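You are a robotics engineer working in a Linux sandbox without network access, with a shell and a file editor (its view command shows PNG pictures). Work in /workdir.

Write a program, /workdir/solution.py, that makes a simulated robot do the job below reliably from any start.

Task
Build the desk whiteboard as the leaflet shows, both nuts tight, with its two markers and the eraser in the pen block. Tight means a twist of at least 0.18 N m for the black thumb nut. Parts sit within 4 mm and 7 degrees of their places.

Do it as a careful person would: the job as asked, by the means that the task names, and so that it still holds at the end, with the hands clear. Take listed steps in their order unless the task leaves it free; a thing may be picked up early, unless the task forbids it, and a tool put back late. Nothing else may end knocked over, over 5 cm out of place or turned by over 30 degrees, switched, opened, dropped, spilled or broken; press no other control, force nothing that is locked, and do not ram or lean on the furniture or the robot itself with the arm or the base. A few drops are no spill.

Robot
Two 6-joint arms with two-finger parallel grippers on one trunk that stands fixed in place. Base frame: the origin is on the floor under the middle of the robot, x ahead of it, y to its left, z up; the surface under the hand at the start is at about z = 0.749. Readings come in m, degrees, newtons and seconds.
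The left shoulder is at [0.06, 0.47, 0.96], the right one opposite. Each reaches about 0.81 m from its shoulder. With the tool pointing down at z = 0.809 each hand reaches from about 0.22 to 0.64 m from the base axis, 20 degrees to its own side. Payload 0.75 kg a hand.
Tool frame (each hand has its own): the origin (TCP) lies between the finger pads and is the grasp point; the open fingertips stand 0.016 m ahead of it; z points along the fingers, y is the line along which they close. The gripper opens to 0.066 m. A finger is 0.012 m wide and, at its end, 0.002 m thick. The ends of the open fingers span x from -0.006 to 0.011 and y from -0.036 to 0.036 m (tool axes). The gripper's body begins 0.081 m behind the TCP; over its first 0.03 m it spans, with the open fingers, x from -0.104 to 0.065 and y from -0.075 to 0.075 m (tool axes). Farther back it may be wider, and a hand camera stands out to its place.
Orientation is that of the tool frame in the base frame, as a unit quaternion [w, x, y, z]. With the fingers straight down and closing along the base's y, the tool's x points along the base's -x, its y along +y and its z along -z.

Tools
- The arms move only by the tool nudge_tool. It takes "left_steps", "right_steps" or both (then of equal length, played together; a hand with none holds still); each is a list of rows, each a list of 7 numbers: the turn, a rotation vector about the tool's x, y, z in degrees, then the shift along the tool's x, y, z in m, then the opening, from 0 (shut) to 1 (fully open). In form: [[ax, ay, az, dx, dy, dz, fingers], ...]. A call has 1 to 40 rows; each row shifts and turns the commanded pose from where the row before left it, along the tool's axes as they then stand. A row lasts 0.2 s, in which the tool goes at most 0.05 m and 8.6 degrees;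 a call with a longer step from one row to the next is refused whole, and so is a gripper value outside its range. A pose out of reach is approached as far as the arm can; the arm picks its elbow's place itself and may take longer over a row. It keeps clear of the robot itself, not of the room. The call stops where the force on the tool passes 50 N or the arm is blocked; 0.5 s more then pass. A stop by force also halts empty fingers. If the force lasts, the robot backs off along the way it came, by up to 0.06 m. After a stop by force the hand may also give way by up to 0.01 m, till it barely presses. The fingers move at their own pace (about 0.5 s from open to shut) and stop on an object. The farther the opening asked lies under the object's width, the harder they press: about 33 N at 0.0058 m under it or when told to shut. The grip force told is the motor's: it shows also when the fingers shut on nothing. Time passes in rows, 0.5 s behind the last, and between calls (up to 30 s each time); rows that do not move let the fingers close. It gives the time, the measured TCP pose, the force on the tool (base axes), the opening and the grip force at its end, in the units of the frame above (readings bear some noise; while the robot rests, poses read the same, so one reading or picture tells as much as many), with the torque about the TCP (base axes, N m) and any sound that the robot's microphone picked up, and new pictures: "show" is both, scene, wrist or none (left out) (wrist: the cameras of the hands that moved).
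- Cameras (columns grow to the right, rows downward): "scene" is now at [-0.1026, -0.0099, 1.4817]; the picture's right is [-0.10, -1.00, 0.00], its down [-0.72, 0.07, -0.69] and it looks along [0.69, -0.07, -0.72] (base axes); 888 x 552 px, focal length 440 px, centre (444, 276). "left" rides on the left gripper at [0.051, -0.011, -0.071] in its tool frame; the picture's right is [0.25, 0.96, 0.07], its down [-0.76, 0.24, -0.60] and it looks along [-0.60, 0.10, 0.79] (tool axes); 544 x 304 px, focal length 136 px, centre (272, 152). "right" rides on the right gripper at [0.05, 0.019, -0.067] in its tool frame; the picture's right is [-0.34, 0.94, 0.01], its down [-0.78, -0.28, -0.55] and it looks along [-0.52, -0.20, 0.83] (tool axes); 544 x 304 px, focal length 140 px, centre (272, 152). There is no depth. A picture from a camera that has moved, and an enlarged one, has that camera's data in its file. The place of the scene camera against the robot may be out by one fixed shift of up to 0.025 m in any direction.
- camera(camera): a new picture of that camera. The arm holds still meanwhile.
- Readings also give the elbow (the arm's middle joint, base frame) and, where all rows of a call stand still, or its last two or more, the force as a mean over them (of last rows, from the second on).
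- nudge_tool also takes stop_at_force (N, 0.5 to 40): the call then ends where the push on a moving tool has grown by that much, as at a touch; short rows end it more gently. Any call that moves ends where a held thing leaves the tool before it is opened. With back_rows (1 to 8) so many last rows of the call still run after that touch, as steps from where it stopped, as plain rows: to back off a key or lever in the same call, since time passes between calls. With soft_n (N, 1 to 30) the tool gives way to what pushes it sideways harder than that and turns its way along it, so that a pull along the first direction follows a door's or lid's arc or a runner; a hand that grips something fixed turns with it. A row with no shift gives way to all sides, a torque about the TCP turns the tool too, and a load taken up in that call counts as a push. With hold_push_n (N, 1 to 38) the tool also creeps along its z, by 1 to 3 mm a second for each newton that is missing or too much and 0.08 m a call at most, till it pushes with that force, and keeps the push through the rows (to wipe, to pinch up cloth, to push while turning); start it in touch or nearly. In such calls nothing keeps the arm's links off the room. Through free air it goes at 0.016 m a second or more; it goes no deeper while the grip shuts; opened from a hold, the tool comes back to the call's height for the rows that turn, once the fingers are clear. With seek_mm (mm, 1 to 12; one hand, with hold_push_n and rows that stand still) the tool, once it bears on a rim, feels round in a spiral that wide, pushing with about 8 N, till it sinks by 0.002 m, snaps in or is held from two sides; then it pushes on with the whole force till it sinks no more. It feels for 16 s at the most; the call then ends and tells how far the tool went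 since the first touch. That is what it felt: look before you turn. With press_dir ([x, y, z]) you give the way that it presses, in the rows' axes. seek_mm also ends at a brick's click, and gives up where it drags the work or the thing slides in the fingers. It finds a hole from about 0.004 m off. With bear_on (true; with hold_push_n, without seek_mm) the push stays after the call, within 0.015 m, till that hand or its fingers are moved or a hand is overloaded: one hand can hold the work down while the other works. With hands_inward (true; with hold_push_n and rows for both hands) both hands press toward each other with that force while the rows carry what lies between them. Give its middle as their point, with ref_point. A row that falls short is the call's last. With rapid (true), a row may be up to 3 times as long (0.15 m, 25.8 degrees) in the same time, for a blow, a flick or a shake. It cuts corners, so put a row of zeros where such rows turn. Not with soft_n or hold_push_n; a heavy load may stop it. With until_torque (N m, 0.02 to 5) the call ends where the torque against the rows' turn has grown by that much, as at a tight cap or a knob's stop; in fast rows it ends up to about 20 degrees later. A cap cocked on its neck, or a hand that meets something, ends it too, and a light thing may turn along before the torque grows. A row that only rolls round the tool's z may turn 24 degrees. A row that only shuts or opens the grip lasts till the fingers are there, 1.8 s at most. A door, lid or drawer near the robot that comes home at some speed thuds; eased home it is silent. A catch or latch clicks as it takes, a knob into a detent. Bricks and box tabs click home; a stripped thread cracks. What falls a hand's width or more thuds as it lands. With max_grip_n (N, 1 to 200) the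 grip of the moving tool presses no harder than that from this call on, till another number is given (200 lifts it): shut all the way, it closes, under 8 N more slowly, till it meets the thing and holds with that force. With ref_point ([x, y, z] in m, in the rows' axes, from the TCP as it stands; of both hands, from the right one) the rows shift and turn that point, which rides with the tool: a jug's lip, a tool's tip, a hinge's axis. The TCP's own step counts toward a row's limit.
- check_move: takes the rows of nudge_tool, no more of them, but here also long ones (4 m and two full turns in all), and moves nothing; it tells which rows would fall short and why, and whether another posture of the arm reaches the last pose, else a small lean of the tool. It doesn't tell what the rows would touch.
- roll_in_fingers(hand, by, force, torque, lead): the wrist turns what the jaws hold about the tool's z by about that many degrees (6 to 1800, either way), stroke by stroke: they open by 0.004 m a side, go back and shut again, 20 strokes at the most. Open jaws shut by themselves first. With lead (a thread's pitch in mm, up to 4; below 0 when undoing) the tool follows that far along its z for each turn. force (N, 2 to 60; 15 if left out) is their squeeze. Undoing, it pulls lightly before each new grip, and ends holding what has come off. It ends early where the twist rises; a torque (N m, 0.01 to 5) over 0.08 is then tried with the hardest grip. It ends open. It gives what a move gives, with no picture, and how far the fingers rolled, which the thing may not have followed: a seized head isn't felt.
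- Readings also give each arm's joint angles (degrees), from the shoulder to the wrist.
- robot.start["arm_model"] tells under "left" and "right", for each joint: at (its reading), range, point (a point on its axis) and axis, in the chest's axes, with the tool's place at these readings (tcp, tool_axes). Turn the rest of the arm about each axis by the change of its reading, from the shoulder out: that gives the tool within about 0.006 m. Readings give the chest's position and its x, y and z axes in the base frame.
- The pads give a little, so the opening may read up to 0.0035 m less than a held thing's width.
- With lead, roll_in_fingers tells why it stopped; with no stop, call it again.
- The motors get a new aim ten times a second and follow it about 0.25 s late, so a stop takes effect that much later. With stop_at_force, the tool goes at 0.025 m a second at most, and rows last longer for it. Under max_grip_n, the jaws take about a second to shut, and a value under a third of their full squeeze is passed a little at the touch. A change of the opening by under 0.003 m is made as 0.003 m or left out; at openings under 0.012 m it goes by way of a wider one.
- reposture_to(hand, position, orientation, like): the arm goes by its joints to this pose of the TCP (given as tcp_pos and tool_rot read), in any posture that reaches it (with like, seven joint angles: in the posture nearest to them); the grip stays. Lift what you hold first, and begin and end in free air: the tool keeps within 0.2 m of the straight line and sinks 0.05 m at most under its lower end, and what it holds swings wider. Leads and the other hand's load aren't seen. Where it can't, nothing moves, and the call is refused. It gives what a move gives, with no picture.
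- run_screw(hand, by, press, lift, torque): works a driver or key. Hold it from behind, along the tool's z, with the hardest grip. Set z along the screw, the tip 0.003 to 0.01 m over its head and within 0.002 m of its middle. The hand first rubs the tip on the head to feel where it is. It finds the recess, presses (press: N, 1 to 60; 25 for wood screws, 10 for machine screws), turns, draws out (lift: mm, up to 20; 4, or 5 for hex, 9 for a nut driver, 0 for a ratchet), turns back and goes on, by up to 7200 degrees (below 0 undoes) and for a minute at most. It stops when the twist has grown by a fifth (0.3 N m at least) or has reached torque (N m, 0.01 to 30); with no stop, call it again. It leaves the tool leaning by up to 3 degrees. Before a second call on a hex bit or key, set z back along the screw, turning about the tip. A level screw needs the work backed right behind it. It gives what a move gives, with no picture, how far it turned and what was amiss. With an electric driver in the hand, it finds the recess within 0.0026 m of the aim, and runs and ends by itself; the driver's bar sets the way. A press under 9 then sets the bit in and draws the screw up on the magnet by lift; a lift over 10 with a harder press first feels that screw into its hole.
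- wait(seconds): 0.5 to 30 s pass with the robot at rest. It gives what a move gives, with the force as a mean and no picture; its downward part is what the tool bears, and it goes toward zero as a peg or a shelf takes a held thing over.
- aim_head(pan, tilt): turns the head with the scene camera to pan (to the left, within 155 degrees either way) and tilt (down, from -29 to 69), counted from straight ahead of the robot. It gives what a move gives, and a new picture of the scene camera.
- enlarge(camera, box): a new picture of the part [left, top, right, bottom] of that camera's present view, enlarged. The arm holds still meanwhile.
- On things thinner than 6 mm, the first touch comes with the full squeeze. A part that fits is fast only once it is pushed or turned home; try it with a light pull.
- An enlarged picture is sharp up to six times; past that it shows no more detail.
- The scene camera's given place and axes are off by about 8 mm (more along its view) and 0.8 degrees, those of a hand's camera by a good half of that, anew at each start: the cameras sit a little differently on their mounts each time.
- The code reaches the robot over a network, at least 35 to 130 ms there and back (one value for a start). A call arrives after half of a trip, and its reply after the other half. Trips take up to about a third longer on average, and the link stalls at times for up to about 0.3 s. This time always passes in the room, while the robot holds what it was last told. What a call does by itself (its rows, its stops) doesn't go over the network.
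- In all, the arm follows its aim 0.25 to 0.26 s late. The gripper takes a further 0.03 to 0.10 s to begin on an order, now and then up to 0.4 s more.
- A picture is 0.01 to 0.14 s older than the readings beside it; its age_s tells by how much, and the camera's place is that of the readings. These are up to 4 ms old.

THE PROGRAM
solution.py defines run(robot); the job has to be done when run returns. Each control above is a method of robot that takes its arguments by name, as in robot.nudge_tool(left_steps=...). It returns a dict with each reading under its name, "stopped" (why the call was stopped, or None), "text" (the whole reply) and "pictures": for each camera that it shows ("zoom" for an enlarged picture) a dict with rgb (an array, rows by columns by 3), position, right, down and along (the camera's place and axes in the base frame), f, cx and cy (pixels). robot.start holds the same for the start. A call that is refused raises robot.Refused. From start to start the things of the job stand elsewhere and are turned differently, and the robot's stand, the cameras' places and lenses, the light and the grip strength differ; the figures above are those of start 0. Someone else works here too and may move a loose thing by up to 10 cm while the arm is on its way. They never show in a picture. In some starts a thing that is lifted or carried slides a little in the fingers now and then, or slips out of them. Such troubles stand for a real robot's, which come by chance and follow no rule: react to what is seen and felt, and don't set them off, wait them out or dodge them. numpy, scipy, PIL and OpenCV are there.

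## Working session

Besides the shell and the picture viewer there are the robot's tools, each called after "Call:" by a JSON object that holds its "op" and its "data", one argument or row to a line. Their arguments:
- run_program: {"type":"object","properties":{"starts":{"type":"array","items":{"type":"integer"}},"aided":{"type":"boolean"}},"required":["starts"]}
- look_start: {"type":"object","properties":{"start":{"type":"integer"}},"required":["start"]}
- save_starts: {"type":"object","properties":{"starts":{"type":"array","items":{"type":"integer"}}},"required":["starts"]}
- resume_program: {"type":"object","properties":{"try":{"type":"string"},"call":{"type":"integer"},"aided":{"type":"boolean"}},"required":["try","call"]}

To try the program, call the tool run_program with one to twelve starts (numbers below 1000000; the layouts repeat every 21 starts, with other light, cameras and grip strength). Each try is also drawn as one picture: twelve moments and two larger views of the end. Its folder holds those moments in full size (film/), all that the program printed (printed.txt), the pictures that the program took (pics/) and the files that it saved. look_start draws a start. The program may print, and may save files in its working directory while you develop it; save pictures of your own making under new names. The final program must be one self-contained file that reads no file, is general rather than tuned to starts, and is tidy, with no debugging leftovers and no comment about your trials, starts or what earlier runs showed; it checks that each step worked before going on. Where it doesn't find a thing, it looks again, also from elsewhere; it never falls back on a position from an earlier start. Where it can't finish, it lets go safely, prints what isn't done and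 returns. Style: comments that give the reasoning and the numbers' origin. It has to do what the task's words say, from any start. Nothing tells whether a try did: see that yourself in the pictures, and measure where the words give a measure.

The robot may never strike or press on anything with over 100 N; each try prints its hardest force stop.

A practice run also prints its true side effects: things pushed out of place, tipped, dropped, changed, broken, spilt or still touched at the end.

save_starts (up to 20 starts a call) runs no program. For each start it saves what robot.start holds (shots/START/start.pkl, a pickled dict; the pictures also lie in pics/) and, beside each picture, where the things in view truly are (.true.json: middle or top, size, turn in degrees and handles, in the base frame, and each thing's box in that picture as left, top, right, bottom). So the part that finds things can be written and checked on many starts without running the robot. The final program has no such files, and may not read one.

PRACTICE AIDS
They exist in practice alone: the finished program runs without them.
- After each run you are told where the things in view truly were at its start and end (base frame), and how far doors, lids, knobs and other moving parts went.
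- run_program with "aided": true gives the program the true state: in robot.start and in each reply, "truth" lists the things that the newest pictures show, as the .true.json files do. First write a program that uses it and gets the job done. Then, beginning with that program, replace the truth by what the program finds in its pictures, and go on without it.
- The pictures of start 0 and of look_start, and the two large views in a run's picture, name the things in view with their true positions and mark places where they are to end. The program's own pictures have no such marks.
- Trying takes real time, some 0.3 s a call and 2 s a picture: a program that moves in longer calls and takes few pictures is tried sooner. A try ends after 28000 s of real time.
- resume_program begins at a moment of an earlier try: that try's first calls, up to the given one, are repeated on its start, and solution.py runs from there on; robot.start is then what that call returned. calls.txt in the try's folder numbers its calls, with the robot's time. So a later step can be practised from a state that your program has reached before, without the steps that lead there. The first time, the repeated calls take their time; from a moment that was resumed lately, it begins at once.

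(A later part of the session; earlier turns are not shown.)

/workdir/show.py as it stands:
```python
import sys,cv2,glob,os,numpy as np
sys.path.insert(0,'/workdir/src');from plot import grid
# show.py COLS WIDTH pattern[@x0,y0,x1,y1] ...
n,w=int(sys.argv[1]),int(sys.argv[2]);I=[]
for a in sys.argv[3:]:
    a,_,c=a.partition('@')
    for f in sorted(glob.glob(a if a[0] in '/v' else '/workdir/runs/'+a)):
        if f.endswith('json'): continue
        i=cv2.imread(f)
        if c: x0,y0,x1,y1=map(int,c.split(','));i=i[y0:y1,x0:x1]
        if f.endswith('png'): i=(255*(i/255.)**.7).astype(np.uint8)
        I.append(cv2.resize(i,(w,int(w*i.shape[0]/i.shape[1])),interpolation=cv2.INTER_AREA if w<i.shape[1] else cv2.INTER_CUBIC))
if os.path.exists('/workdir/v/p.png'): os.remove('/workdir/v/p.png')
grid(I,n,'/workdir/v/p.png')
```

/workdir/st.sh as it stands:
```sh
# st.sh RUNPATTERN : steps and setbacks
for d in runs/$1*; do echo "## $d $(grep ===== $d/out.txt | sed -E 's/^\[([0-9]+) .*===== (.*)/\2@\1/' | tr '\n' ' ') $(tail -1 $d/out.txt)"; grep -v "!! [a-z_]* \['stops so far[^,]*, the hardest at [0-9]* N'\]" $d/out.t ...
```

Call:
{"op": "run_program", "data": {
  "starts": [125,42,43,44,45,46,47,48,49,50],
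  "aided": true
}}

```text
start 125: the program ran to its end; ended at 424 s after 278 calls; force stops 0; side effects: mb cork on the floor; picture: runs/039_start125/film.png
truly, at the start (base frame, m): grooved post middle [0.599, 0.397, 0.869], turned 0.0 degrees; grooved post middle [0.521, 0.393, 0.869], turned 179.0 degrees; cross rail middle [0.515, 0.315, 0.778], turned -176.0 degrees; cork strip middle [0.515, -0.225, 0.779], turned -160.0 degrees; cross rail middle [0.506, 0.284, 0.778], turned -177.0 degrees; white panel middle [0.531, -0.28, 0.813], turned -177.0 degrees; top bar middle [0.499, 0.232, 0.777], turned -180.0 degrees; yellow sign middle [0.344, -0.072, 0.763], turned 53.0 degrees; pen block middle [0.4, 0.076, 0.775], turned 79.0 degrees; slim blue marker middle [0.378, 0.387, 0.82], turned 69.0 degrees; slim red marker middle [0.442, 0.39, 0.82], turned 37.0 degrees; green eraser middle [0.451, -0.065, 0.777], turned 11.0 degrees; black thumb nut middle [0.539, -0.34, 0.76], turned 45.0 degrees; black thumb nut middle [0.425, -0.177, 0.769], turned 41.0 degrees; framing board middle [0.517, 0.049, 0.771], turned -87.0 degrees; memo board foot middle [0.575, 0.052, 0.782], turned -87.0 degrees
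truly, at the end (base frame, m): grooved post middle [0.599, 0.397, 0.869], turned 0.0 degrees; grooved post middle [0.521, 0.393, 0.869], turned 179.0 degrees; cross rail middle [0.515, 0.315, 0.778], turned -176.0 degrees; cross rail middle [0.506, 0.284, 0.778], turned -177.0 degrees; white panel middle [0.494, -0.206, 0.778], turned 2.0 degrees; top bar middle [0.499, 0.232, 0.777], turned -180.0 degrees; yellow sign middle [0.344, -0.072, 0.763], turned 53.0 degrees; pen block middle [0.4, 0.076, 0.775], turned 79.0 degrees; slim blue marker middle [0.378, 0.387, 0.82], turned 69.0 degrees; slim red marker middle [0.442, 0.39, 0.82], turned 37.0 degrees; green eraser middle [0.447, -0.045, 0.777], turned -25.0 degrees; black thumb nut middle [0.547, -0.403, 0.76], turned 59.0 degrees; black thumb nut middle [0.425, -0.174, 0.769], turned 39.0 degrees

start 42: the program ran to its end; ended at 644 s after 409 calls; force stops 0; side effects: none; picture: runs/039_start42/film.png
truly, at the start (base frame, m): grooved post middle [0.455, 0.257, 0.866], turned -174.0 degrees; grooved post middle [0.388, 0.223, 0.866], turned -11.0 degrees; cross rail middle [0.363, 0.188, 0.775], turned -170.0 degrees; cork strip middle [0.423, -0.363, 0.775], turned -157.0 degrees; cross rail middle [0.381, 0.136, 0.775], turned -174.0 degrees; white panel middle [0.44, -0.421, 0.81], turned -158.0 degrees; top bar middle [0.379, 0.1, 0.774], turned -177.0 degrees; yellow sign middle [0.26, -0.253, 0.776], turned 83.0 degrees; pen block middle [0.278, -0.087, 0.772], turned -112.0 degrees; slim blue marker middle [0.234, 0.233, 0.817], turned 133.0 degrees; slim red marker middle [0.298, 0.24, 0.817], turned 20.0 degrees; green eraser middle [0.349, -0.234, 0.774],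 turned -154.0 degrees; black thumb nut middle [0.526, -0.278, 0.765], turned -33.0 degrees; framing board middle [0.394, -0.098, 0.767], turned -84.0 degrees; memo board foot middle [0.453, -0.091, 0.779], turned -84.0 degrees; whiteboard leaflet middle [0.715, 0.045, 0.882], turned -84.0 degrees
truly, at the end (base frame, m): grooved post middle [0.455, 0.257, 0.866], turned -174.0 degrees; grooved post middle [0.388, 0.223, 0.866], turned -11.0 degrees; cross rail middle [0.363, 0.188, 0.775], turned -170.0 degrees; cork strip middle [0.44, -0.107, 0.789], turned 134.0 degrees; cross rail middle [0.381, 0.136, 0.775], turned -174.0 degrees; white panel middle [0.42, -0.345, 0.773], turned 6.0 degrees; top bar middle [0.379, 0.1, 0.774], turned -177.0 degrees; yellow sign middle [0.26, -0.253, 0.776], turned 83.0 degrees; pen block middle [0.278, -0.087, 0.772], turned -112.0 degrees; slim blue marker middle [0.234, 0.233, 0.817], turned 133.0 degrees; slim red marker middle [0.298, 0.24, 0.817], turned 20.0 degrees; green eraser middle [0.349, -0.234, 0.774], turned -154.0 degrees; black thumb nut middle [0.43, -0.483, 0.758], turned -89.0 degrees; black thumb nut middle [0.529, -0.247, 0.765], turned 21.0 degrees; plus key middle [0.389, 0.669, 0.765], slid to -0.0 (shut 0.0, open 0.002); minus key middle [0.414, 0.674, 0.765], slid to -0.0 (shut 0.0, open 0.002)
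truly, parts that move: plus key slides from 0 (shut) to 2 (open) mm: -0 at the start, -0 to -0 on the way, -0 at the end; minus key slides from 0 (shut) to 2 (open) mm: -0 at the start, -0 to -0 on the way, -0 at the end; times key slides from 0 (shut) to 2 (open) mm: -0 at the start, -0 to -0 on the way, -0 at the end; equals key slides from 0 (shut) to 2 (open) mm: -0 at the start, -0 to -0 on the way, -0 at the end; divide key slides from 0 (shut) to 2 (open) mm: -0 at the start, -0 to -0 on the way, -0 at the end

start 43: the program ran to its end; ended at 996 s after 634 calls; force stops 0; side effects: none; picture: runs/039_start43/film.png
truly, at the start (base frame, m): grooved post middle [0.583, 0.321, 0.854], turned 177.0 degrees; grooved post middle [0.533, 0.315, 0.854], turned 179.0 degrees; cross rail middle [0.525, 0.256, 0.767], turned 1.0 degrees; cork strip middle [0.502, -0.267, 0.768], turned 179.0 degrees; cross rail middle [0.524, 0.212, 0.767], turned -177.0 degrees; white panel middle [0.49, -0.328, 0.801], turned 17.0 degrees; top bar middle [0.518, 0.177, 0.766], turned -174.0 degrees; yellow sign middle [0.561, -0.397, 0.76], turned 22.0 degrees; pen block middle [0.403, 0.007, 0.765], turned 100.0 degrees; slim blue marker middle [0.397, 0.318, 0.808], turned -75.0 degrees; slim red marker middle [0.458, 0.316, 0.808], turned 166.0 degrees; green eraser middle [0.588, -0.216, 0.766], turned 119.0 degrees; black thumb nut middle [0.46, -0.072, 0.758], turned 75.0 degrees; black thumb nut middle [0.471, 0.034, 0.758], turned -40.0 degrees; framing board middle [0.508, -0.014, 0.76], turned -91.0 degrees; memo board foot middle [0.564, -0.015, 0.771], turned -91.0 degrees
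truly, at the end (base frame, m): grooved post middle [0.583, 0.321, 0.854], turned 177.0 degrees; grooved post middle [0.533, 0.315, 0.854], turned 179.0 degrees; cross rail middle [0.526, 0.256, 0.767], turned 1.0 degrees; cork strip middle [0.592, -0.054, 0.783], turned -155.0 degrees; cross rail middle [0.524, 0.212, 0.767], turned -177.0 degrees; white panel middle [0.508, 0.042, 0.782], turned -32.0 degrees; top bar middle [0.518, 0.177, 0.766], turned -174.0 degrees; yellow sign middle [0.568, -0.415, 0.749], turned 22.0 degrees; pen block middle [0.403, 0.007, 0.765], turned 100.0 degrees; slim blue marker middle [0.397, 0.318, 0.808], turned -75.0 degrees; slim red marker middle [0.458, 0.316, 0.808], turned 166.0 degrees; green eraser middle [0.652, -0.158, 0.766], turned -114.0 degrees; black thumb nut middle [0.46, -0.072, 0.758], turned 75.0 degrees
truly, parts that move: top desk drawer slides from 0 (shut) to 340 (open) mm: 0 at the start, 0 to 0 on the way, 0 at the end; left cabinet drawer slides from 0 (shut) to 330 (open) mm: 0 at the start, 0 to 0 on the way, 0 at the end

start 44: the program ran to its end; ended at 398 s after 266 calls; force stops 0; side effects: mb eraser on the floor; picture: runs/039_start44/film.png
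truly, at the start (base frame, m): grooved post middle [0.506, 0.294, 0.86], turned -172.0 degrees; grooved post middle [0.45, 0.27, 0.86], turned 179.0 degrees; cross rail middle [0.433, 0.229, 0.772], turned -173.0 degrees; cork strip middle [0.448, -0.299, 0.772], turned -179.0 degrees; cross rail middle [0.437, 0.189, 0.772], turned 10.0 degrees; white panel middle [0.449, -0.362, 0.806], turned 160.0 degrees; top bar middle [0.447, 0.142, 0.771], turned -165.0 degrees; yellow sign middle [0.314, -0.16, 0.768], turned -2.0 degrees; pen block middle [0.315, 0.012, 0.769], turned -70.0 degrees; slim blue marker middle [0.315, 0.292, 0.813], turned 53.0 degrees; slim red marker middle [0.378, 0.293, 0.813], turned 145.0 degrees; green eraser middle [0.366, -0.392, 0.771], turned -174.0 degrees; black thumb nut middle [0.383, -0.158, 0.763], turned 69.0 degrees; black thumb nut middle [0.511, -0.245, 0.763], turned -31.0 degrees; framing board middle [0.442, -0.041, 0.765], turned -89.0 degrees; memo board foot middle [0.5, -0.039, 0.776], turned -89.0 degrees
truly, at the end (base frame, m): grooved post middle [0.506, 0.294, 0.86], turned -172.0 degrees; grooved post middle [0.45, 0.27, 0.86], turned 179.0 degrees; cross rail middle [0.433, 0.229, 0.772], turned -173.0 degrees; cork strip middle [0.484, -0.05, 0.788], turned -31.0 degrees; cross rail middle [0.437, 0.189, 0.772], turned 10.0 degrees; white panel middle [0.456, -0.447, 0.754], turned 2.0 degrees; top bar middle [0.447, 0.142, 0.771], turned -165.0 degrees; yellow sign middle [0.314, -0.16, 0.768], turned -2.0 degrees; pen block middle [0.315, 0.012, 0.769], turned -70.0 degrees; slim blue marker middle [0.315, 0.292, 0.813], turned 53.0 degrees; slim red marker middle [0.378, 0.293, 0.813], turned 145.0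 degrees; green eraser middle [-0.292, -1.112, 0.009], turned -46.0 degrees; black thumb nut middle [0.383, -0.158, 0.763], turned 69.0 degrees; black thumb nut middle [0.511, -0.245, 0.763], turned -31.0 degrees; small whiteboard middle [0.595, 0.504, 0.751], turned -108.0 degrees; plus key middle [0.503, 0.762, 0.763], slid to -0.0 (shut 0.0, open 0.002)
truly, parts that move: plus key slides from 0 (shut) to 2 (open) mm: -0 at the start, -0 to -0 on the way, -0 at the end

start 45: the program ran to its end; ended at 401 s after 276 calls; force stops 0; side effects: none; picture: runs/039_start45/film.png
truly, at the start (base frame, m): grooved post middle [0.546, 0.376, 0.866], turned 178.0 degrees; grooved post middle [0.466, 0.379, 0.866], turned -91.0 degrees; cross rail middle [0.441, 0.333, 0.774], turned 175.0 degrees; cork strip middle [0.416, -0.228, 0.775], turned -158.0 degrees; cross rail middle [0.449, 0.289, 0.774], turned 177.0 degrees; white panel middle [0.422, -0.3, 0.81], turned 178.0 degrees; top bar middle [0.441, 0.221, 0.773], turned 178.0 degrees; yellow sign middle [0.3, -0.063, 0.775], turned -134.0 degrees; pen block middle [0.337, 0.097, 0.771], turned -69.0 degrees; slim blue marker middle [0.322, 0.384, 0.817], turned 76.0 degrees; slim red marker middle [0.387, 0.382, 0.817], turned -85.0 degrees; green eraser middle [0.494, -0.34, 0.773], turned -5.0 degrees; black thumb nut middle [0.245, -0.178, 0.761], turned 88.0 degrees; black thumb nut middle [0.568, -0.144, 0.765], turned 175.0 degrees; framing board middle [0.434, 0.033, 0.767], turned -92.0 degrees; memo board foot middle [0.494, 0.03, 0.778], turned -92.0 degrees
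truly, at the end (base frame, m): grooved post middle [0.546, 0.376, 0.866], turned 178.0 degrees; grooved post middle [0.466, 0.379, 0.866], turned -91.0 degrees; cross rail middle [0.441, 0.333, 0.774], turned 175.0 degrees; cork strip middle [0.468, -0.004, 0.776], turned 101.0 degrees; cross rail middle [0.449, 0.289, 0.774], turned 177.0 degrees; white panel middle [0.42, -0.296, 0.774], turned 171.0 degrees; top bar middle [0.441, 0.221, 0.773], turned 178.0 degrees; yellow sign middle [0.3, -0.063, 0.775], turned -134.0 degrees; pen block middle [0.337, 0.097, 0.771], turned -69.0 degrees; slim blue marker middle [0.322, 0.384, 0.817], turned 76.0 degrees; slim red marker middle [0.387, 0.382, 0.817], turned -85.0 degrees; green eraser middle [0.47, -0.401, 0.762], turned -17.0 degrees; black thumb nut middle [0.245, -0.178, 0.761], turned 88.0 degrees; black thumb nut middle [0.568, -0.144, 0.765], turned 175.0 degrees; small whiteboard middle [0.615, 0.575, 0.753], turned -90.0 degrees

start 46: the program ran to its end; ended at 631 s after 377 calls; force stops 0; side effects: mb cork on the floor; picture: runs/039_start46/film.png
truly, at the start (base frame, m): grooved post middle [0.466, 0.411, 0.858], turned -92.0 degrees; grooved post middle [0.391, 0.428, 0.858], turned -85.0 degrees; cross rail middle [0.387, 0.364, 0.772], turned -169.0 degrees; cork strip middle [0.435, -0.145, 0.773], turned -174.0 degrees; cross rail middle [0.379, 0.319, 0.772], turned -169.0 degrees; white panel middle [0.442, -0.205, 0.805], turned 173.0 degrees; top bar middle [0.4, 0.282, 0.772], turned -169.0 degrees; yellow sign middle [0.388, -0.098, 0.773], turned -82.0 degrees; pen block middle [0.315, 0.1, 0.77], turned 92.0 degrees; slim blue marker middle [0.317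, 0.419, 0.812], turned -157.0 degrees; slim red marker middle [0.258, 0.413, 0.812], turned 164.0 degrees; green eraser middle [0.276, -0.186, 0.769], turned -141.0 degrees; black thumb nut middle [0.25, 0.042, 0.755], turned -61.0 degrees; black thumb nut middle [0.513, -0.072, 0.764], turned 87.0 degrees; framing board middle [0.408, 0.104, 0.766], turned -84.0 degrees; memo board foot middle [0.463, 0.11, 0.776], turned -84.0 degrees
truly, at the end (base frame, m): grooved post middle [0.466, 0.411, 0.858], turned -92.0 degrees; grooved post middle [0.391, 0.428, 0.858], turned -85.0 degrees; cross rail middle [0.387, 0.364, 0.772], turned -169.0 degrees; cross rail middle [0.379, 0.319, 0.772], turned -169.0 degrees; white panel middle [0.442, -0.205, 0.805], turned 173.0 degrees; top bar middle [0.4, 0.282, 0.772], turned -169.0 degrees; yellow sign middle [0.388, -0.098, 0.773], turned -82.0 degrees; pen block middle [0.315, 0.1, 0.77], turned 92.0 degrees; slim blue marker middle [0.317, 0.419, 0.812], turned -157.0 degrees; slim red marker middle [0.258, 0.413, 0.812], turned 164.0 degrees; green eraser middle [0.276, -0.186, 0.769], turned -141.0 degrees; black thumb nut middle [0.25, 0.042, 0.755], turned -61.0 degrees; black thumb nut middle [0.513, -0.072, 0.764], turned 87.0 degrees; small whiteboard middle [0.543, 0.662, 0.752], turned -81.0 degrees
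truly, parts that move: divide key slides from 0 (shut) to 2 (open) mm: -0 at the start, -0 to -0 on the way, -0 at the end

start 47: the program ran to its end; ended at 454 s after 293 calls; force stops 0; side effects: none; picture: runs/039_start47/film.png
truly, at the start (base frame, m): grooved post middle [0.592, 0.335, 0.859], turned 176.0 degrees; grooved post middle [0.512, 0.34, 0.859], turned 175.0 degrees; cross rail middle [0.488, 0.292, 0.768], turned 180.0 degrees; cork strip middle [0.461, -0.272, 0.768], turned -164.0 degrees; cross rail middle [0.486, 0.232, 0.768], turned 1.0 degrees; white panel middle [0.451, -0.337, 0.803], turned 176.0 degrees; top bar middle [0.497, 0.182, 0.767], turned -169.0 degrees; yellow sign middle [0.52, -0.297, 0.769], turned 175.0 degrees; pen block middle [0.316, 0.042, 0.765], turned -95.0 degrees; slim blue marker middle [0.369, 0.348, 0.81], turned 80.0 degrees; slim red marker middle [0.433, 0.344, 0.81], turned -84.0 degrees; green eraser middle [0.4, -0.13, 0.767], turned -31.0 degrees; black thumb nut middle [0.48, -0.228, 0.758], turned 9.0 degrees; black thumb nut middle [0.43, 0.092, 0.758], turned 130.0 degrees; framing board middle [0.471, -0.005, 0.76], turned -94.0 degrees; memo board foot middle [0.531, -0.009, 0.772], turned -94.0 degrees
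truly, at the end (base frame, m): grooved post middle [0.592, 0.335, 0.859], turned 176.0 degrees; grooved post middle [0.512, 0.34, 0.859], turned 175.0 degrees; cross rail middle [0.488, 0.292, 0.768], turned 180.0 degrees; cork strip middle [0.555, -0.018, 0.784], turned 25.0 degrees; cross rail middle [0.486, 0.232, 0.768], turned 1.0 degrees; white panel middle [0.415, -0.42, 0.749], turned -176.0 degrees; top bar middle [0.497, 0.182, 0.767], turned -169.0 degrees; yellow sign middle [0.507, -0.308, 0.757], turned 176.0 degrees; pen block middle [0.316, 0.042, 0.765], turned -95.0 degrees; slim blue marker middle [0.369, 0.348, 0.81], turned 80.0 degrees; slim red marker middle [0.433, 0.344, 0.81], turned -84.0 degrees; green eraser middle [0.4, -0.13, 0.767], turned -31.0 degrees; black thumb nut middle [0.485, -0.23, 0.758], turned 7.0 degrees; black thumb nut middle [0.43, 0.092, 0.758], turned 130.0 degrees

start 48: the program ran to its end; ended at 569 s after 367 calls; force stops 0; side effects: mb cork on the floor; picture: runs/039_start48/film.png
truly, at the start (base frame, m): grooved post middle [0.533, 0.448, 0.858], turned -171.0 degrees; grooved post middle [0.455, 0.441, 0.858], turned 91.0 degrees; cross rail middle [0.434, 0.386, 0.767], turned 7.0 degrees; cork strip middle [0.488, -0.171, 0.767], turned -175.0 degrees; cross rail middle [0.458, 0.325, 0.767], turned -170.0 degrees; white panel middle [0.494, -0.234, 0.802], turned -175.0 degrees; top bar middle [0.444, 0.286, 0.766], turned -173.0 degrees; yellow sign middle [0.641, -0.174, 0.756], turned -51.0 degrees; pen block middle [0.35, 0.129, 0.764], turned 89.0 degrees; slim blue marker middle [0.312, 0.428, 0.809], turned 120.0 degrees; slim red marker middle [0.376, 0.434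, 0.809], turned 161.0 degrees; green eraser middle [0.519, -0.107, 0.766], turned 46.0 degrees; black thumb nut middle [0.35, 0.0, 0.758], turned -67.0 degrees; black thumb nut middle [0.441, -0.011, 0.758], turned 53.0 degrees; framing board middle [0.465, 0.095, 0.76], turned -85.0 degrees; memo board foot middle [0.524, 0.1, 0.771], turned -85.0 degrees
truly, at the end (base frame, m): grooved post middle [0.533, 0.448, 0.858], turned -171.0 degrees; grooved post middle [0.455, 0.441, 0.858], turned 91.0 degrees; cross rail middle [0.434, 0.386, 0.767], turned 7.0 degrees; cork strip middle [0.335, -0.753, -0.006], turned -177.0 degrees; cross rail middle [0.458, 0.325, 0.767], turned -170.0 degrees; white panel middle [0.417, -0.136, 0.772], turned 175.0 degrees; top bar middle [0.444, 0.286, 0.766], turned -173.0 degrees; yellow sign middle [0.641, -0.174, 0.756], turned -51.0 degrees; pen block middle [0.35, 0.129, 0.764], turned 89.0 degrees; slim blue marker middle [0.312, 0.428, 0.809], turned 120.0 degrees; slim red marker middle [0.376, 0.434, 0.809], turned 161.0 degrees; green eraser middle [0.551, -0.078, 0.766], turned 74.0 degrees; black thumb nut middle [0.35, 0.0, 0.758], turned -67.0 degrees; black thumb nut middle [0.441, -0.011, 0.758], turned 53.0 degrees
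truly, parts that move: top desk drawer slides from 0 (shut) to 340 (open) mm: 60.4 at the start, 60.4 to 60.4 on the way, 60.4 at the end; left cabinet drawer slides from 0 (shut) to 330 (open) mm: 0 at the start, 0 to 0 on the way, 0 at the end

start 49: the program ran to its end; ended at 383 s after 263 calls; force stops 0; side effects: none; picture: runs/039_start49/film.png
truly, at the start (base frame, m): grooved post middle [0.581, 0.335, 0.853], turned 107.0 degrees; grooved post middle [0.508, 0.357, 0.853], turned -176.0 degrees; cross rail middle [0.492, 0.299, 0.765], turned -176.0 degrees; cork strip middle [0.532, -0.217, 0.766], turned -177.0 degrees; cross rail middle [0.485, 0.258, 0.765], turned -169.0 degrees; white panel middle [0.53, -0.296, 0.799], turned 23.0 degrees; top bar middle [0.492, 0.203, 0.764], turned -167.0 degrees; yellow sign middle [0.399, -0.147, 0.77], turned 94.0 degrees; pen block middle [0.381, 0.024, 0.762], turned 111.0 degrees; slim blue marker middle [0.432, 0.352, 0.806], turned 46.0 degrees; slim red marker middle [0.37, 0.348, 0.806], turned 144.0 degrees; green eraser middle [0.693, -0.182, 0.761], turned -40.0 degrees; black thumb nut middle [0.495, -0.183, 0.756], turned 102.0 degrees; black thumb nut middle [0.435, -0.139, 0.756], turned 177.0 degrees; framing board middle [0.51, 0.023, 0.758], turned -86.0 degrees; memo board foot middle [0.567, 0.026, 0.769], turned -86.0 degrees
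truly, at the end (base frame, m): grooved post middle [0.581, 0.335, 0.853], turned 107.0 degrees; grooved post middle [0.508, 0.357, 0.853], turned -176.0 degrees; cross rail middle [0.492, 0.299, 0.765], turned -176.0 degrees; cork strip middle [0.666, 0.086, 0.759], turned -120.0 degrees; cross rail middle [0.485, 0.258, 0.765], turned -169.0 degrees; white panel middle [0.526, -0.22, 0.765], turned 8.0 degrees; top bar middle [0.492, 0.203, 0.764], turned -167.0 degrees; yellow sign middle [0.399, -0.147, 0.77], turned 94.0 degrees; pen block middle [0.381, 0.024, 0.762], turned 111.0 degrees; slim blue marker middle [0.432, 0.352, 0.806], turned 46.0 degrees; slim red marker middle [0.37, 0.348, 0.806], turned 144.0 degrees; green eraser middle [0.693, -0.182, 0.761], turned -40.0 degrees; black thumb nut middle [0.481, -0.156, 0.756], turned 110.0 degrees; black thumb nut middle [0.438, -0.133, 0.756], turned 177.0 degrees

start 50: the program ran to its end; ended at 402 s after 240 calls; force stops 0; side effects: none; picture: runs/039_start50/film.png
truly, at the start (base frame, m): grooved post middle [0.511, 0.18, 0.866], turned 174.0 degrees; grooved post middle [0.432, 0.188, 0.866], turned 174.0 degrees; cross rail middle [0.406, 0.13, 0.774], turned 163.0 degrees; cork strip middle [0.351, -0.426, 0.774], turned 174.0 degrees; cross rail middle [0.408, 0.083, 0.774], turned -9.0 degrees; white panel middle [0.344, -0.491, 0.809], turned 174.0 degrees; top bar middle [0.409, 0.022, 0.773], turned 179.0 degrees; yellow sign middle [0.33, -0.097, 0.775], turned -86.0 degrees; pen block middle [0.281, -0.123, 0.771], turned 84.0 degrees; slim blue marker middle [0.352, 0.196, 0.817], turned -72.0 degrees; slim red marker middle [0.288, 0.202, 0.817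], turned 151.0 degrees; green eraser middle [0.292, -0.374, 0.773], turned -43.0 degrees; black thumb nut middle [0.514, -0.28, 0.764], turned 138.0 degrees; black thumb nut middle [0.318, -0.222, 0.764], turned -16.0 degrees; framing board middle [0.377, -0.158, 0.766], turned -96.0 degrees; memo board foot middle [0.437, -0.164, 0.778], turned -96.0 degrees
truly, at the end (base frame, m): grooved post middle [0.511, 0.18, 0.866], turned 174.0 degrees; grooved post middle [0.432, 0.188, 0.866], turned 174.0 degrees; cross rail middle [0.406, 0.13, 0.774], turned 163.0 degrees; cork strip middle [0.409, -0.22, 0.776], turned -23.0 degrees; cross rail middle [0.408, 0.083, 0.774], turned -9.0 degrees; white panel middle [0.303, -0.612, 0.751], turned -14.0 degrees; top bar middle [0.409, 0.022, 0.773], turned 179.0 degrees; yellow sign middle [0.322, -0.099, 0.763], turned -92.0 degrees; pen block middle [0.28, -0.123, 0.771], turned 84.0 degrees; slim blue marker middle [0.352, 0.196, 0.817], turned -72.0 degrees; slim red marker middle [0.288, 0.202, 0.817], turned 151.0 degrees; green eraser middle [0.305, -0.247, 0.773], turned 69.0 degrees; black thumb nut middle [0.514, -0.28, 0.764], turned 138.0 degrees; black thumb nut middle [0.359, -0.113, 0.764], turned 84.0 degrees; highlighter middle [0.373, -0.897, 0.69], turned 177.0 degrees; left cabinet drawer middle [0.392, -0.947, 0.721], slid to 0.0617 (shut 0.0, open 0.33)
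truly, parts that move: plus key slides from 0 (shut) to 2 (open) mm: -0 at the start, -0 to -0 on the way, -0 at the end; equals key slides from 0 (shut) to 2 (open) mm: -0 at the start, -0 to -0 on the way, -0 at the end; left cabinet drawer slides from 0 (shut) to 330 (open) mm: 61.7 at the start, 61.7 to 61.7 on the way, 61.7 at the end
```

```bash
cd /workdir; for r in runs/039_*; do echo "== $r"; grep 'SETBACK\|CRASH\|GOT\|DROP\|PASSED\|under\|  shove' $r/out.txt | sed -E 's/ t[0-9]+ w[0-9]+ c[0-9]+//; s/ [a-z_]+:[0-9]+ <.*//; s/shove.*/shove/; s/SETBACK the //; s/ +/ /g; s/under.*/under/' | cut -c1-60 | tr '\n' ';'; echo; done
```

```text
== runs/039_start125
[114] GOT cork;[116] DROP [-429. -497. 1016.];[147] GOT panel;[148] DROP [ -65. -261. 144.];[175] under;[183] GOT panel;[184] DROP [ -96. -319. 164.];[206] under;[217] GOT panel;[241] PASSED;[243] DROP [ -91. -246. 154.];[266] under;[274] GOT panel;[276] DROP [ -75. -316. 136.];
== runs/039_start42
[129] GOT cork;[130] DROP [-20. -26. 77.];[161] GOT panel;[164] DROP [ -63. -309. 109.];[182] panel is not where it was seen;[262] panel is not to be found;[341] panel is not to be found;[409] panel is not to be found;
== runs/039_start43
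[118] GOT cork;[119] right wrist does not turn over;[130] GOT cork;[133] DROP [ 25. -36. 76.];[161] GOT panel;[162] DROP [-108. -291. 142.];[187] under;[195] GOT panel;[196] DROP [ -62. -278. 158.];[223] under;[225] right arm was stopped: stopped in row 17 (right hand):;[249] under;[257] GOT panel;[284] PASSED;[285] DROP [-101. 34. 122.];[367] panel is not to be found;[461] panel is not to be found;[538] panel is not to be found;[630] panel is not to be found;
== runs/039_start44
[108] GOT cork;[109] DROP [-18. -11. 75.];[137] GOT panel;[139] DROP [ -74. -272. 166.];[163] under;[171] GOT panel;[173] DROP [ -63. -276. 105.];[200] GOT panel;[231] PASSED;[234] DROP [ -93. -247. 128.];[262] GOT panel;[264] DROP [ -60. -272. 179.];
== runs/039_start45
[106] GOT cork;[107] DROP [ -7. -33. 77.];[139] GOT panel;[141] DROP [ -56. -321. 157.];[167] under;[175] GOT panel;[177] DROP [ -86. -317. 171.];[200] under;[208] GOT panel;[237] PASSED;[239] DROP [ -62. -256. 125.];[263] under;[271] GOT panel;[273] DROP [ -64. -291. 126.];
== runs/039_start46
[108] GOT cork;[110] DROP [-422. -540. 1022.];[111] right hand is caught on something;[163] cork is not to be found;[166] right arm can't follow a straight line here;[236] cork is not to be found;[251] cork is not where it was seen;[316] cork is not to be found;[377] cork is not to be found;[377] CRASH Setback('the cork is not to be found');
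== runs/039_start47
[108] GOT cork;[110] DROP [26. -8. 78.];[136] GOT panel;[138] DROP [ -63. -324. 130.];[154] panel is not where it was seen;[180] under;[188] GOT panel;[190] DROP [ -64. -321. 161.];[216] under;[224] GOT panel;[250] PASSED;[252] DROP [ -84. -279. 123.];[280] under;[288] GOT panel;[290] DROP [ -68. -298. 111.];
== runs/039_start48
[108] GOT cork;[110] DROP [-481. -526. 1026.];[139] GOT panel;[140] DROP [-103. -253. 171.];[158] panel is not where it was seen;[243] panel is not to be found;[326] panel is not to be found;[367] panel is not to be found;
== runs/039_start49
[109] GOT cork;[111] DROP [-17. -44. 77.];[138] GOT panel;[139] DROP [ -96. -262. 143.];[168] GOT panel;[169] DROP [ -51. -296. 128.];[191] under;[199] GOT panel;[225] PASSED;[227] DROP [ -78. -240. 128.];[251] under;[259] GOT panel;[261] DROP [ -62. -284. 137.];
== runs/039_start50
[112] GOT cork;[113] DROP [-17. -30. 78.];[139] GOT panel;[141] DROP [ -63. -295. 111.];[165] under;[173] GOT panel;[175] DROP [ -80. -306. 163.];[190] SETBACK no grip on the panel leads to its place;[208] SETBACK no grip on the panel leads to its place;[223] SETBACK no grip on the panel leads to its place;[240] SETBACK no grip on the panel leads to its place;
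```

```bash
cd /workdir; for s in 42 43 48 47; do echo "== $s"; grep 'search panel\|inspect panel\|DROP' runs/039_start$s/out.txt | sed -E 's/ t[0-9]+ w[0-9]+//; s/ +/ /g' | awk '/DROP/{n++} n>=2' | cut -c1-130 | { [ $s = 43 ] && tail -32 | head -8 || head -9; }; done; python3 show.py 2 900 '039_start42/fit/0182*inspect*' '039_start48/fit/0158*inspect*' '039_start43/film/*11*' '039_start50/fit/0190*inspect*'; ls runs/039_start43/film
```

```text
== 42
[164 c62] DROP [ -63. -309. 109.]
[172 c67] search panel m 12.8 s 0.45 True [133. 474. -6.] up [-0.09 1. 0. ]
[182 c70] fit inspect panel sup 0.52 278 [14] least 0.294 hand 0.270 [ 2.16 -0.27 0.61 0.46 1.17 0.53]
[182 c71] search panel m 18.3 s 0.38 False lean [133. 473. -3.] up [-0.1 0.99 0.01]
[182 c72] search panel m 0.0 s 0.00 False lean [133. 473. -3.] up [-0.1 0.99 0.01]
[182 c72] fit inspect panel sup 0.52 278 [14] least 0.289 hand 0.265 [ 2.12 -0.28 0.64 0.49 1.18 0.55]
[192 c76] search panel m 12.6 s 0.44 True [133. 474. -6.] up [-0.09 1. 0. ]
[196 c78] search panel m 0.0 s 0.00 False lean [133. 474. -6.] up [-0.09 1. 0. ]
[202 c81] search panel m 1.0 s 0.47 False lean [-262. 70. 5.] up [ 0.99 0.1 -0.03]
== 43
[504 c230] search panel m 1.9 s 0.61 False [-30. -78. 68.] up [-0. -0. 1.]
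[508 c233] search panel m 4.1 s 0.41 False lean [ -31. -142. 68.] up [ 0.14 -0.11 0.98]
[515 c235] search panel m 2.8 s 0.53 True [-275. 318. 43.] up [ 0. -0. 1.]
[523 c236] fit inspect panel sup 0.40 349 [-10] least 0.176 hand 0.375 [ 1.06 1.66 5.59 0.45 -6.96 0.43]
[523 c236] search panel m 0.0 s 0.00 False lean [-280. 319. 49.] up [-0.12 -0.01 0.99]
[523 c236] search panel m 0.0 s 0.00 False lean [-280. 319. 49.] up [-0.12 -0.01 0.99]
[523 c236] fit inspect panel sup 0.40 349 [-10] least 0.171 hand 0.379 [ 1.04 1.76 5.65 0.51 -6.97 0.45]
[528 c240] search panel m 1.4 s 0.34 False lean [ -8. -63. 70.] up [-0.02 -0.02 1. ]
== 48
[140 c54] DROP [-103. -253. 171.]
[148 c58] search panel m 7.1 s 0.49 True [-129. -231. 8.] up [0.09 1. 0. ]
[158 c62] fit inspect panel sup 0.53 272 [8] least 0.430 hand 0.299 [-5.25 2.54 11.87 2.29 -0. 0.06]
[158 c63] search panel m 5.7 s 0.40 False lean [-126. -232. 7.] up [0.1 0.99 0.04]
[158 c64] search panel m 1.8 s 0.30 False lean [-145. -236. 13.] up [ 0.11 0.99 -0.04]
[158 c64] fit inspect panel sup 0.57 271 [13] least 0.466 hand 0.343 [-5.05 2.82 13.67 2.48 -1.06 0.21]
[168 c68] search panel m 7.3 s 0.50 True [-129. -231. 8.] up [0.09 1. 0. ]
[172 c71] search panel m 1.4 s 0.48 False lean [140. 432. 52.] up [ 0.01 -0.19 0.98]
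[176 c74] search panel m 1.1 s 0.27 False lean [-144. 51. 54.] up [ 0.01 -0.01 1. ]
== 47
[138 c48] DROP [ -63. -324. 130.]
[146 c52] search panel m 7.7 s 0.56 True lean [-113. -259. 13.] up [ 0.09 0.99 -0.07]
[154 c54] fit inspect panel sup 0.54 263 [12] least 0.444 hand 0.379 [ 0.03 1.26 2.33 0.38 -0.24 0.08]
[154 c56] search panel m 3.3 s 0.25 False [-111. -258. 8.] up [ 0.06 1. -0. ]
[154 c56] search panel m 2.3 s 0.45 True [ -80. -248. 8.] up [ 0.04 1. -0. ]
[154 c57] fit inspect panel sup 0.54 264 [12, -9, -5, 12, 9] least 0.450 hand 0.377 [ 0.01 1.3 2.39 0.38 -0.25 0.07]
[164 c60] search panel m 8.0 s 0.52 True [ -64. -265. 3.] up [ 0.1 1. -0. ]
[172 c63] fit inspect panel sup 0.51 293 [6] least 0.488 hand 0.321 [-9.12 5.42 14.92 -0.01 -1.11 0.21]
[172 c64] search panel m 3.2 s 0.39 False [ -65. -264. 3.] up [0.09 1. 0. ]
00_0s.png
01_46s.png
02_78s.png
03_120s.png
04_169s.png
05_222s.png
06_313s.png
07_399s.png
08_556s.png
09_772s.png
10_867s.png
11_996s.png
```

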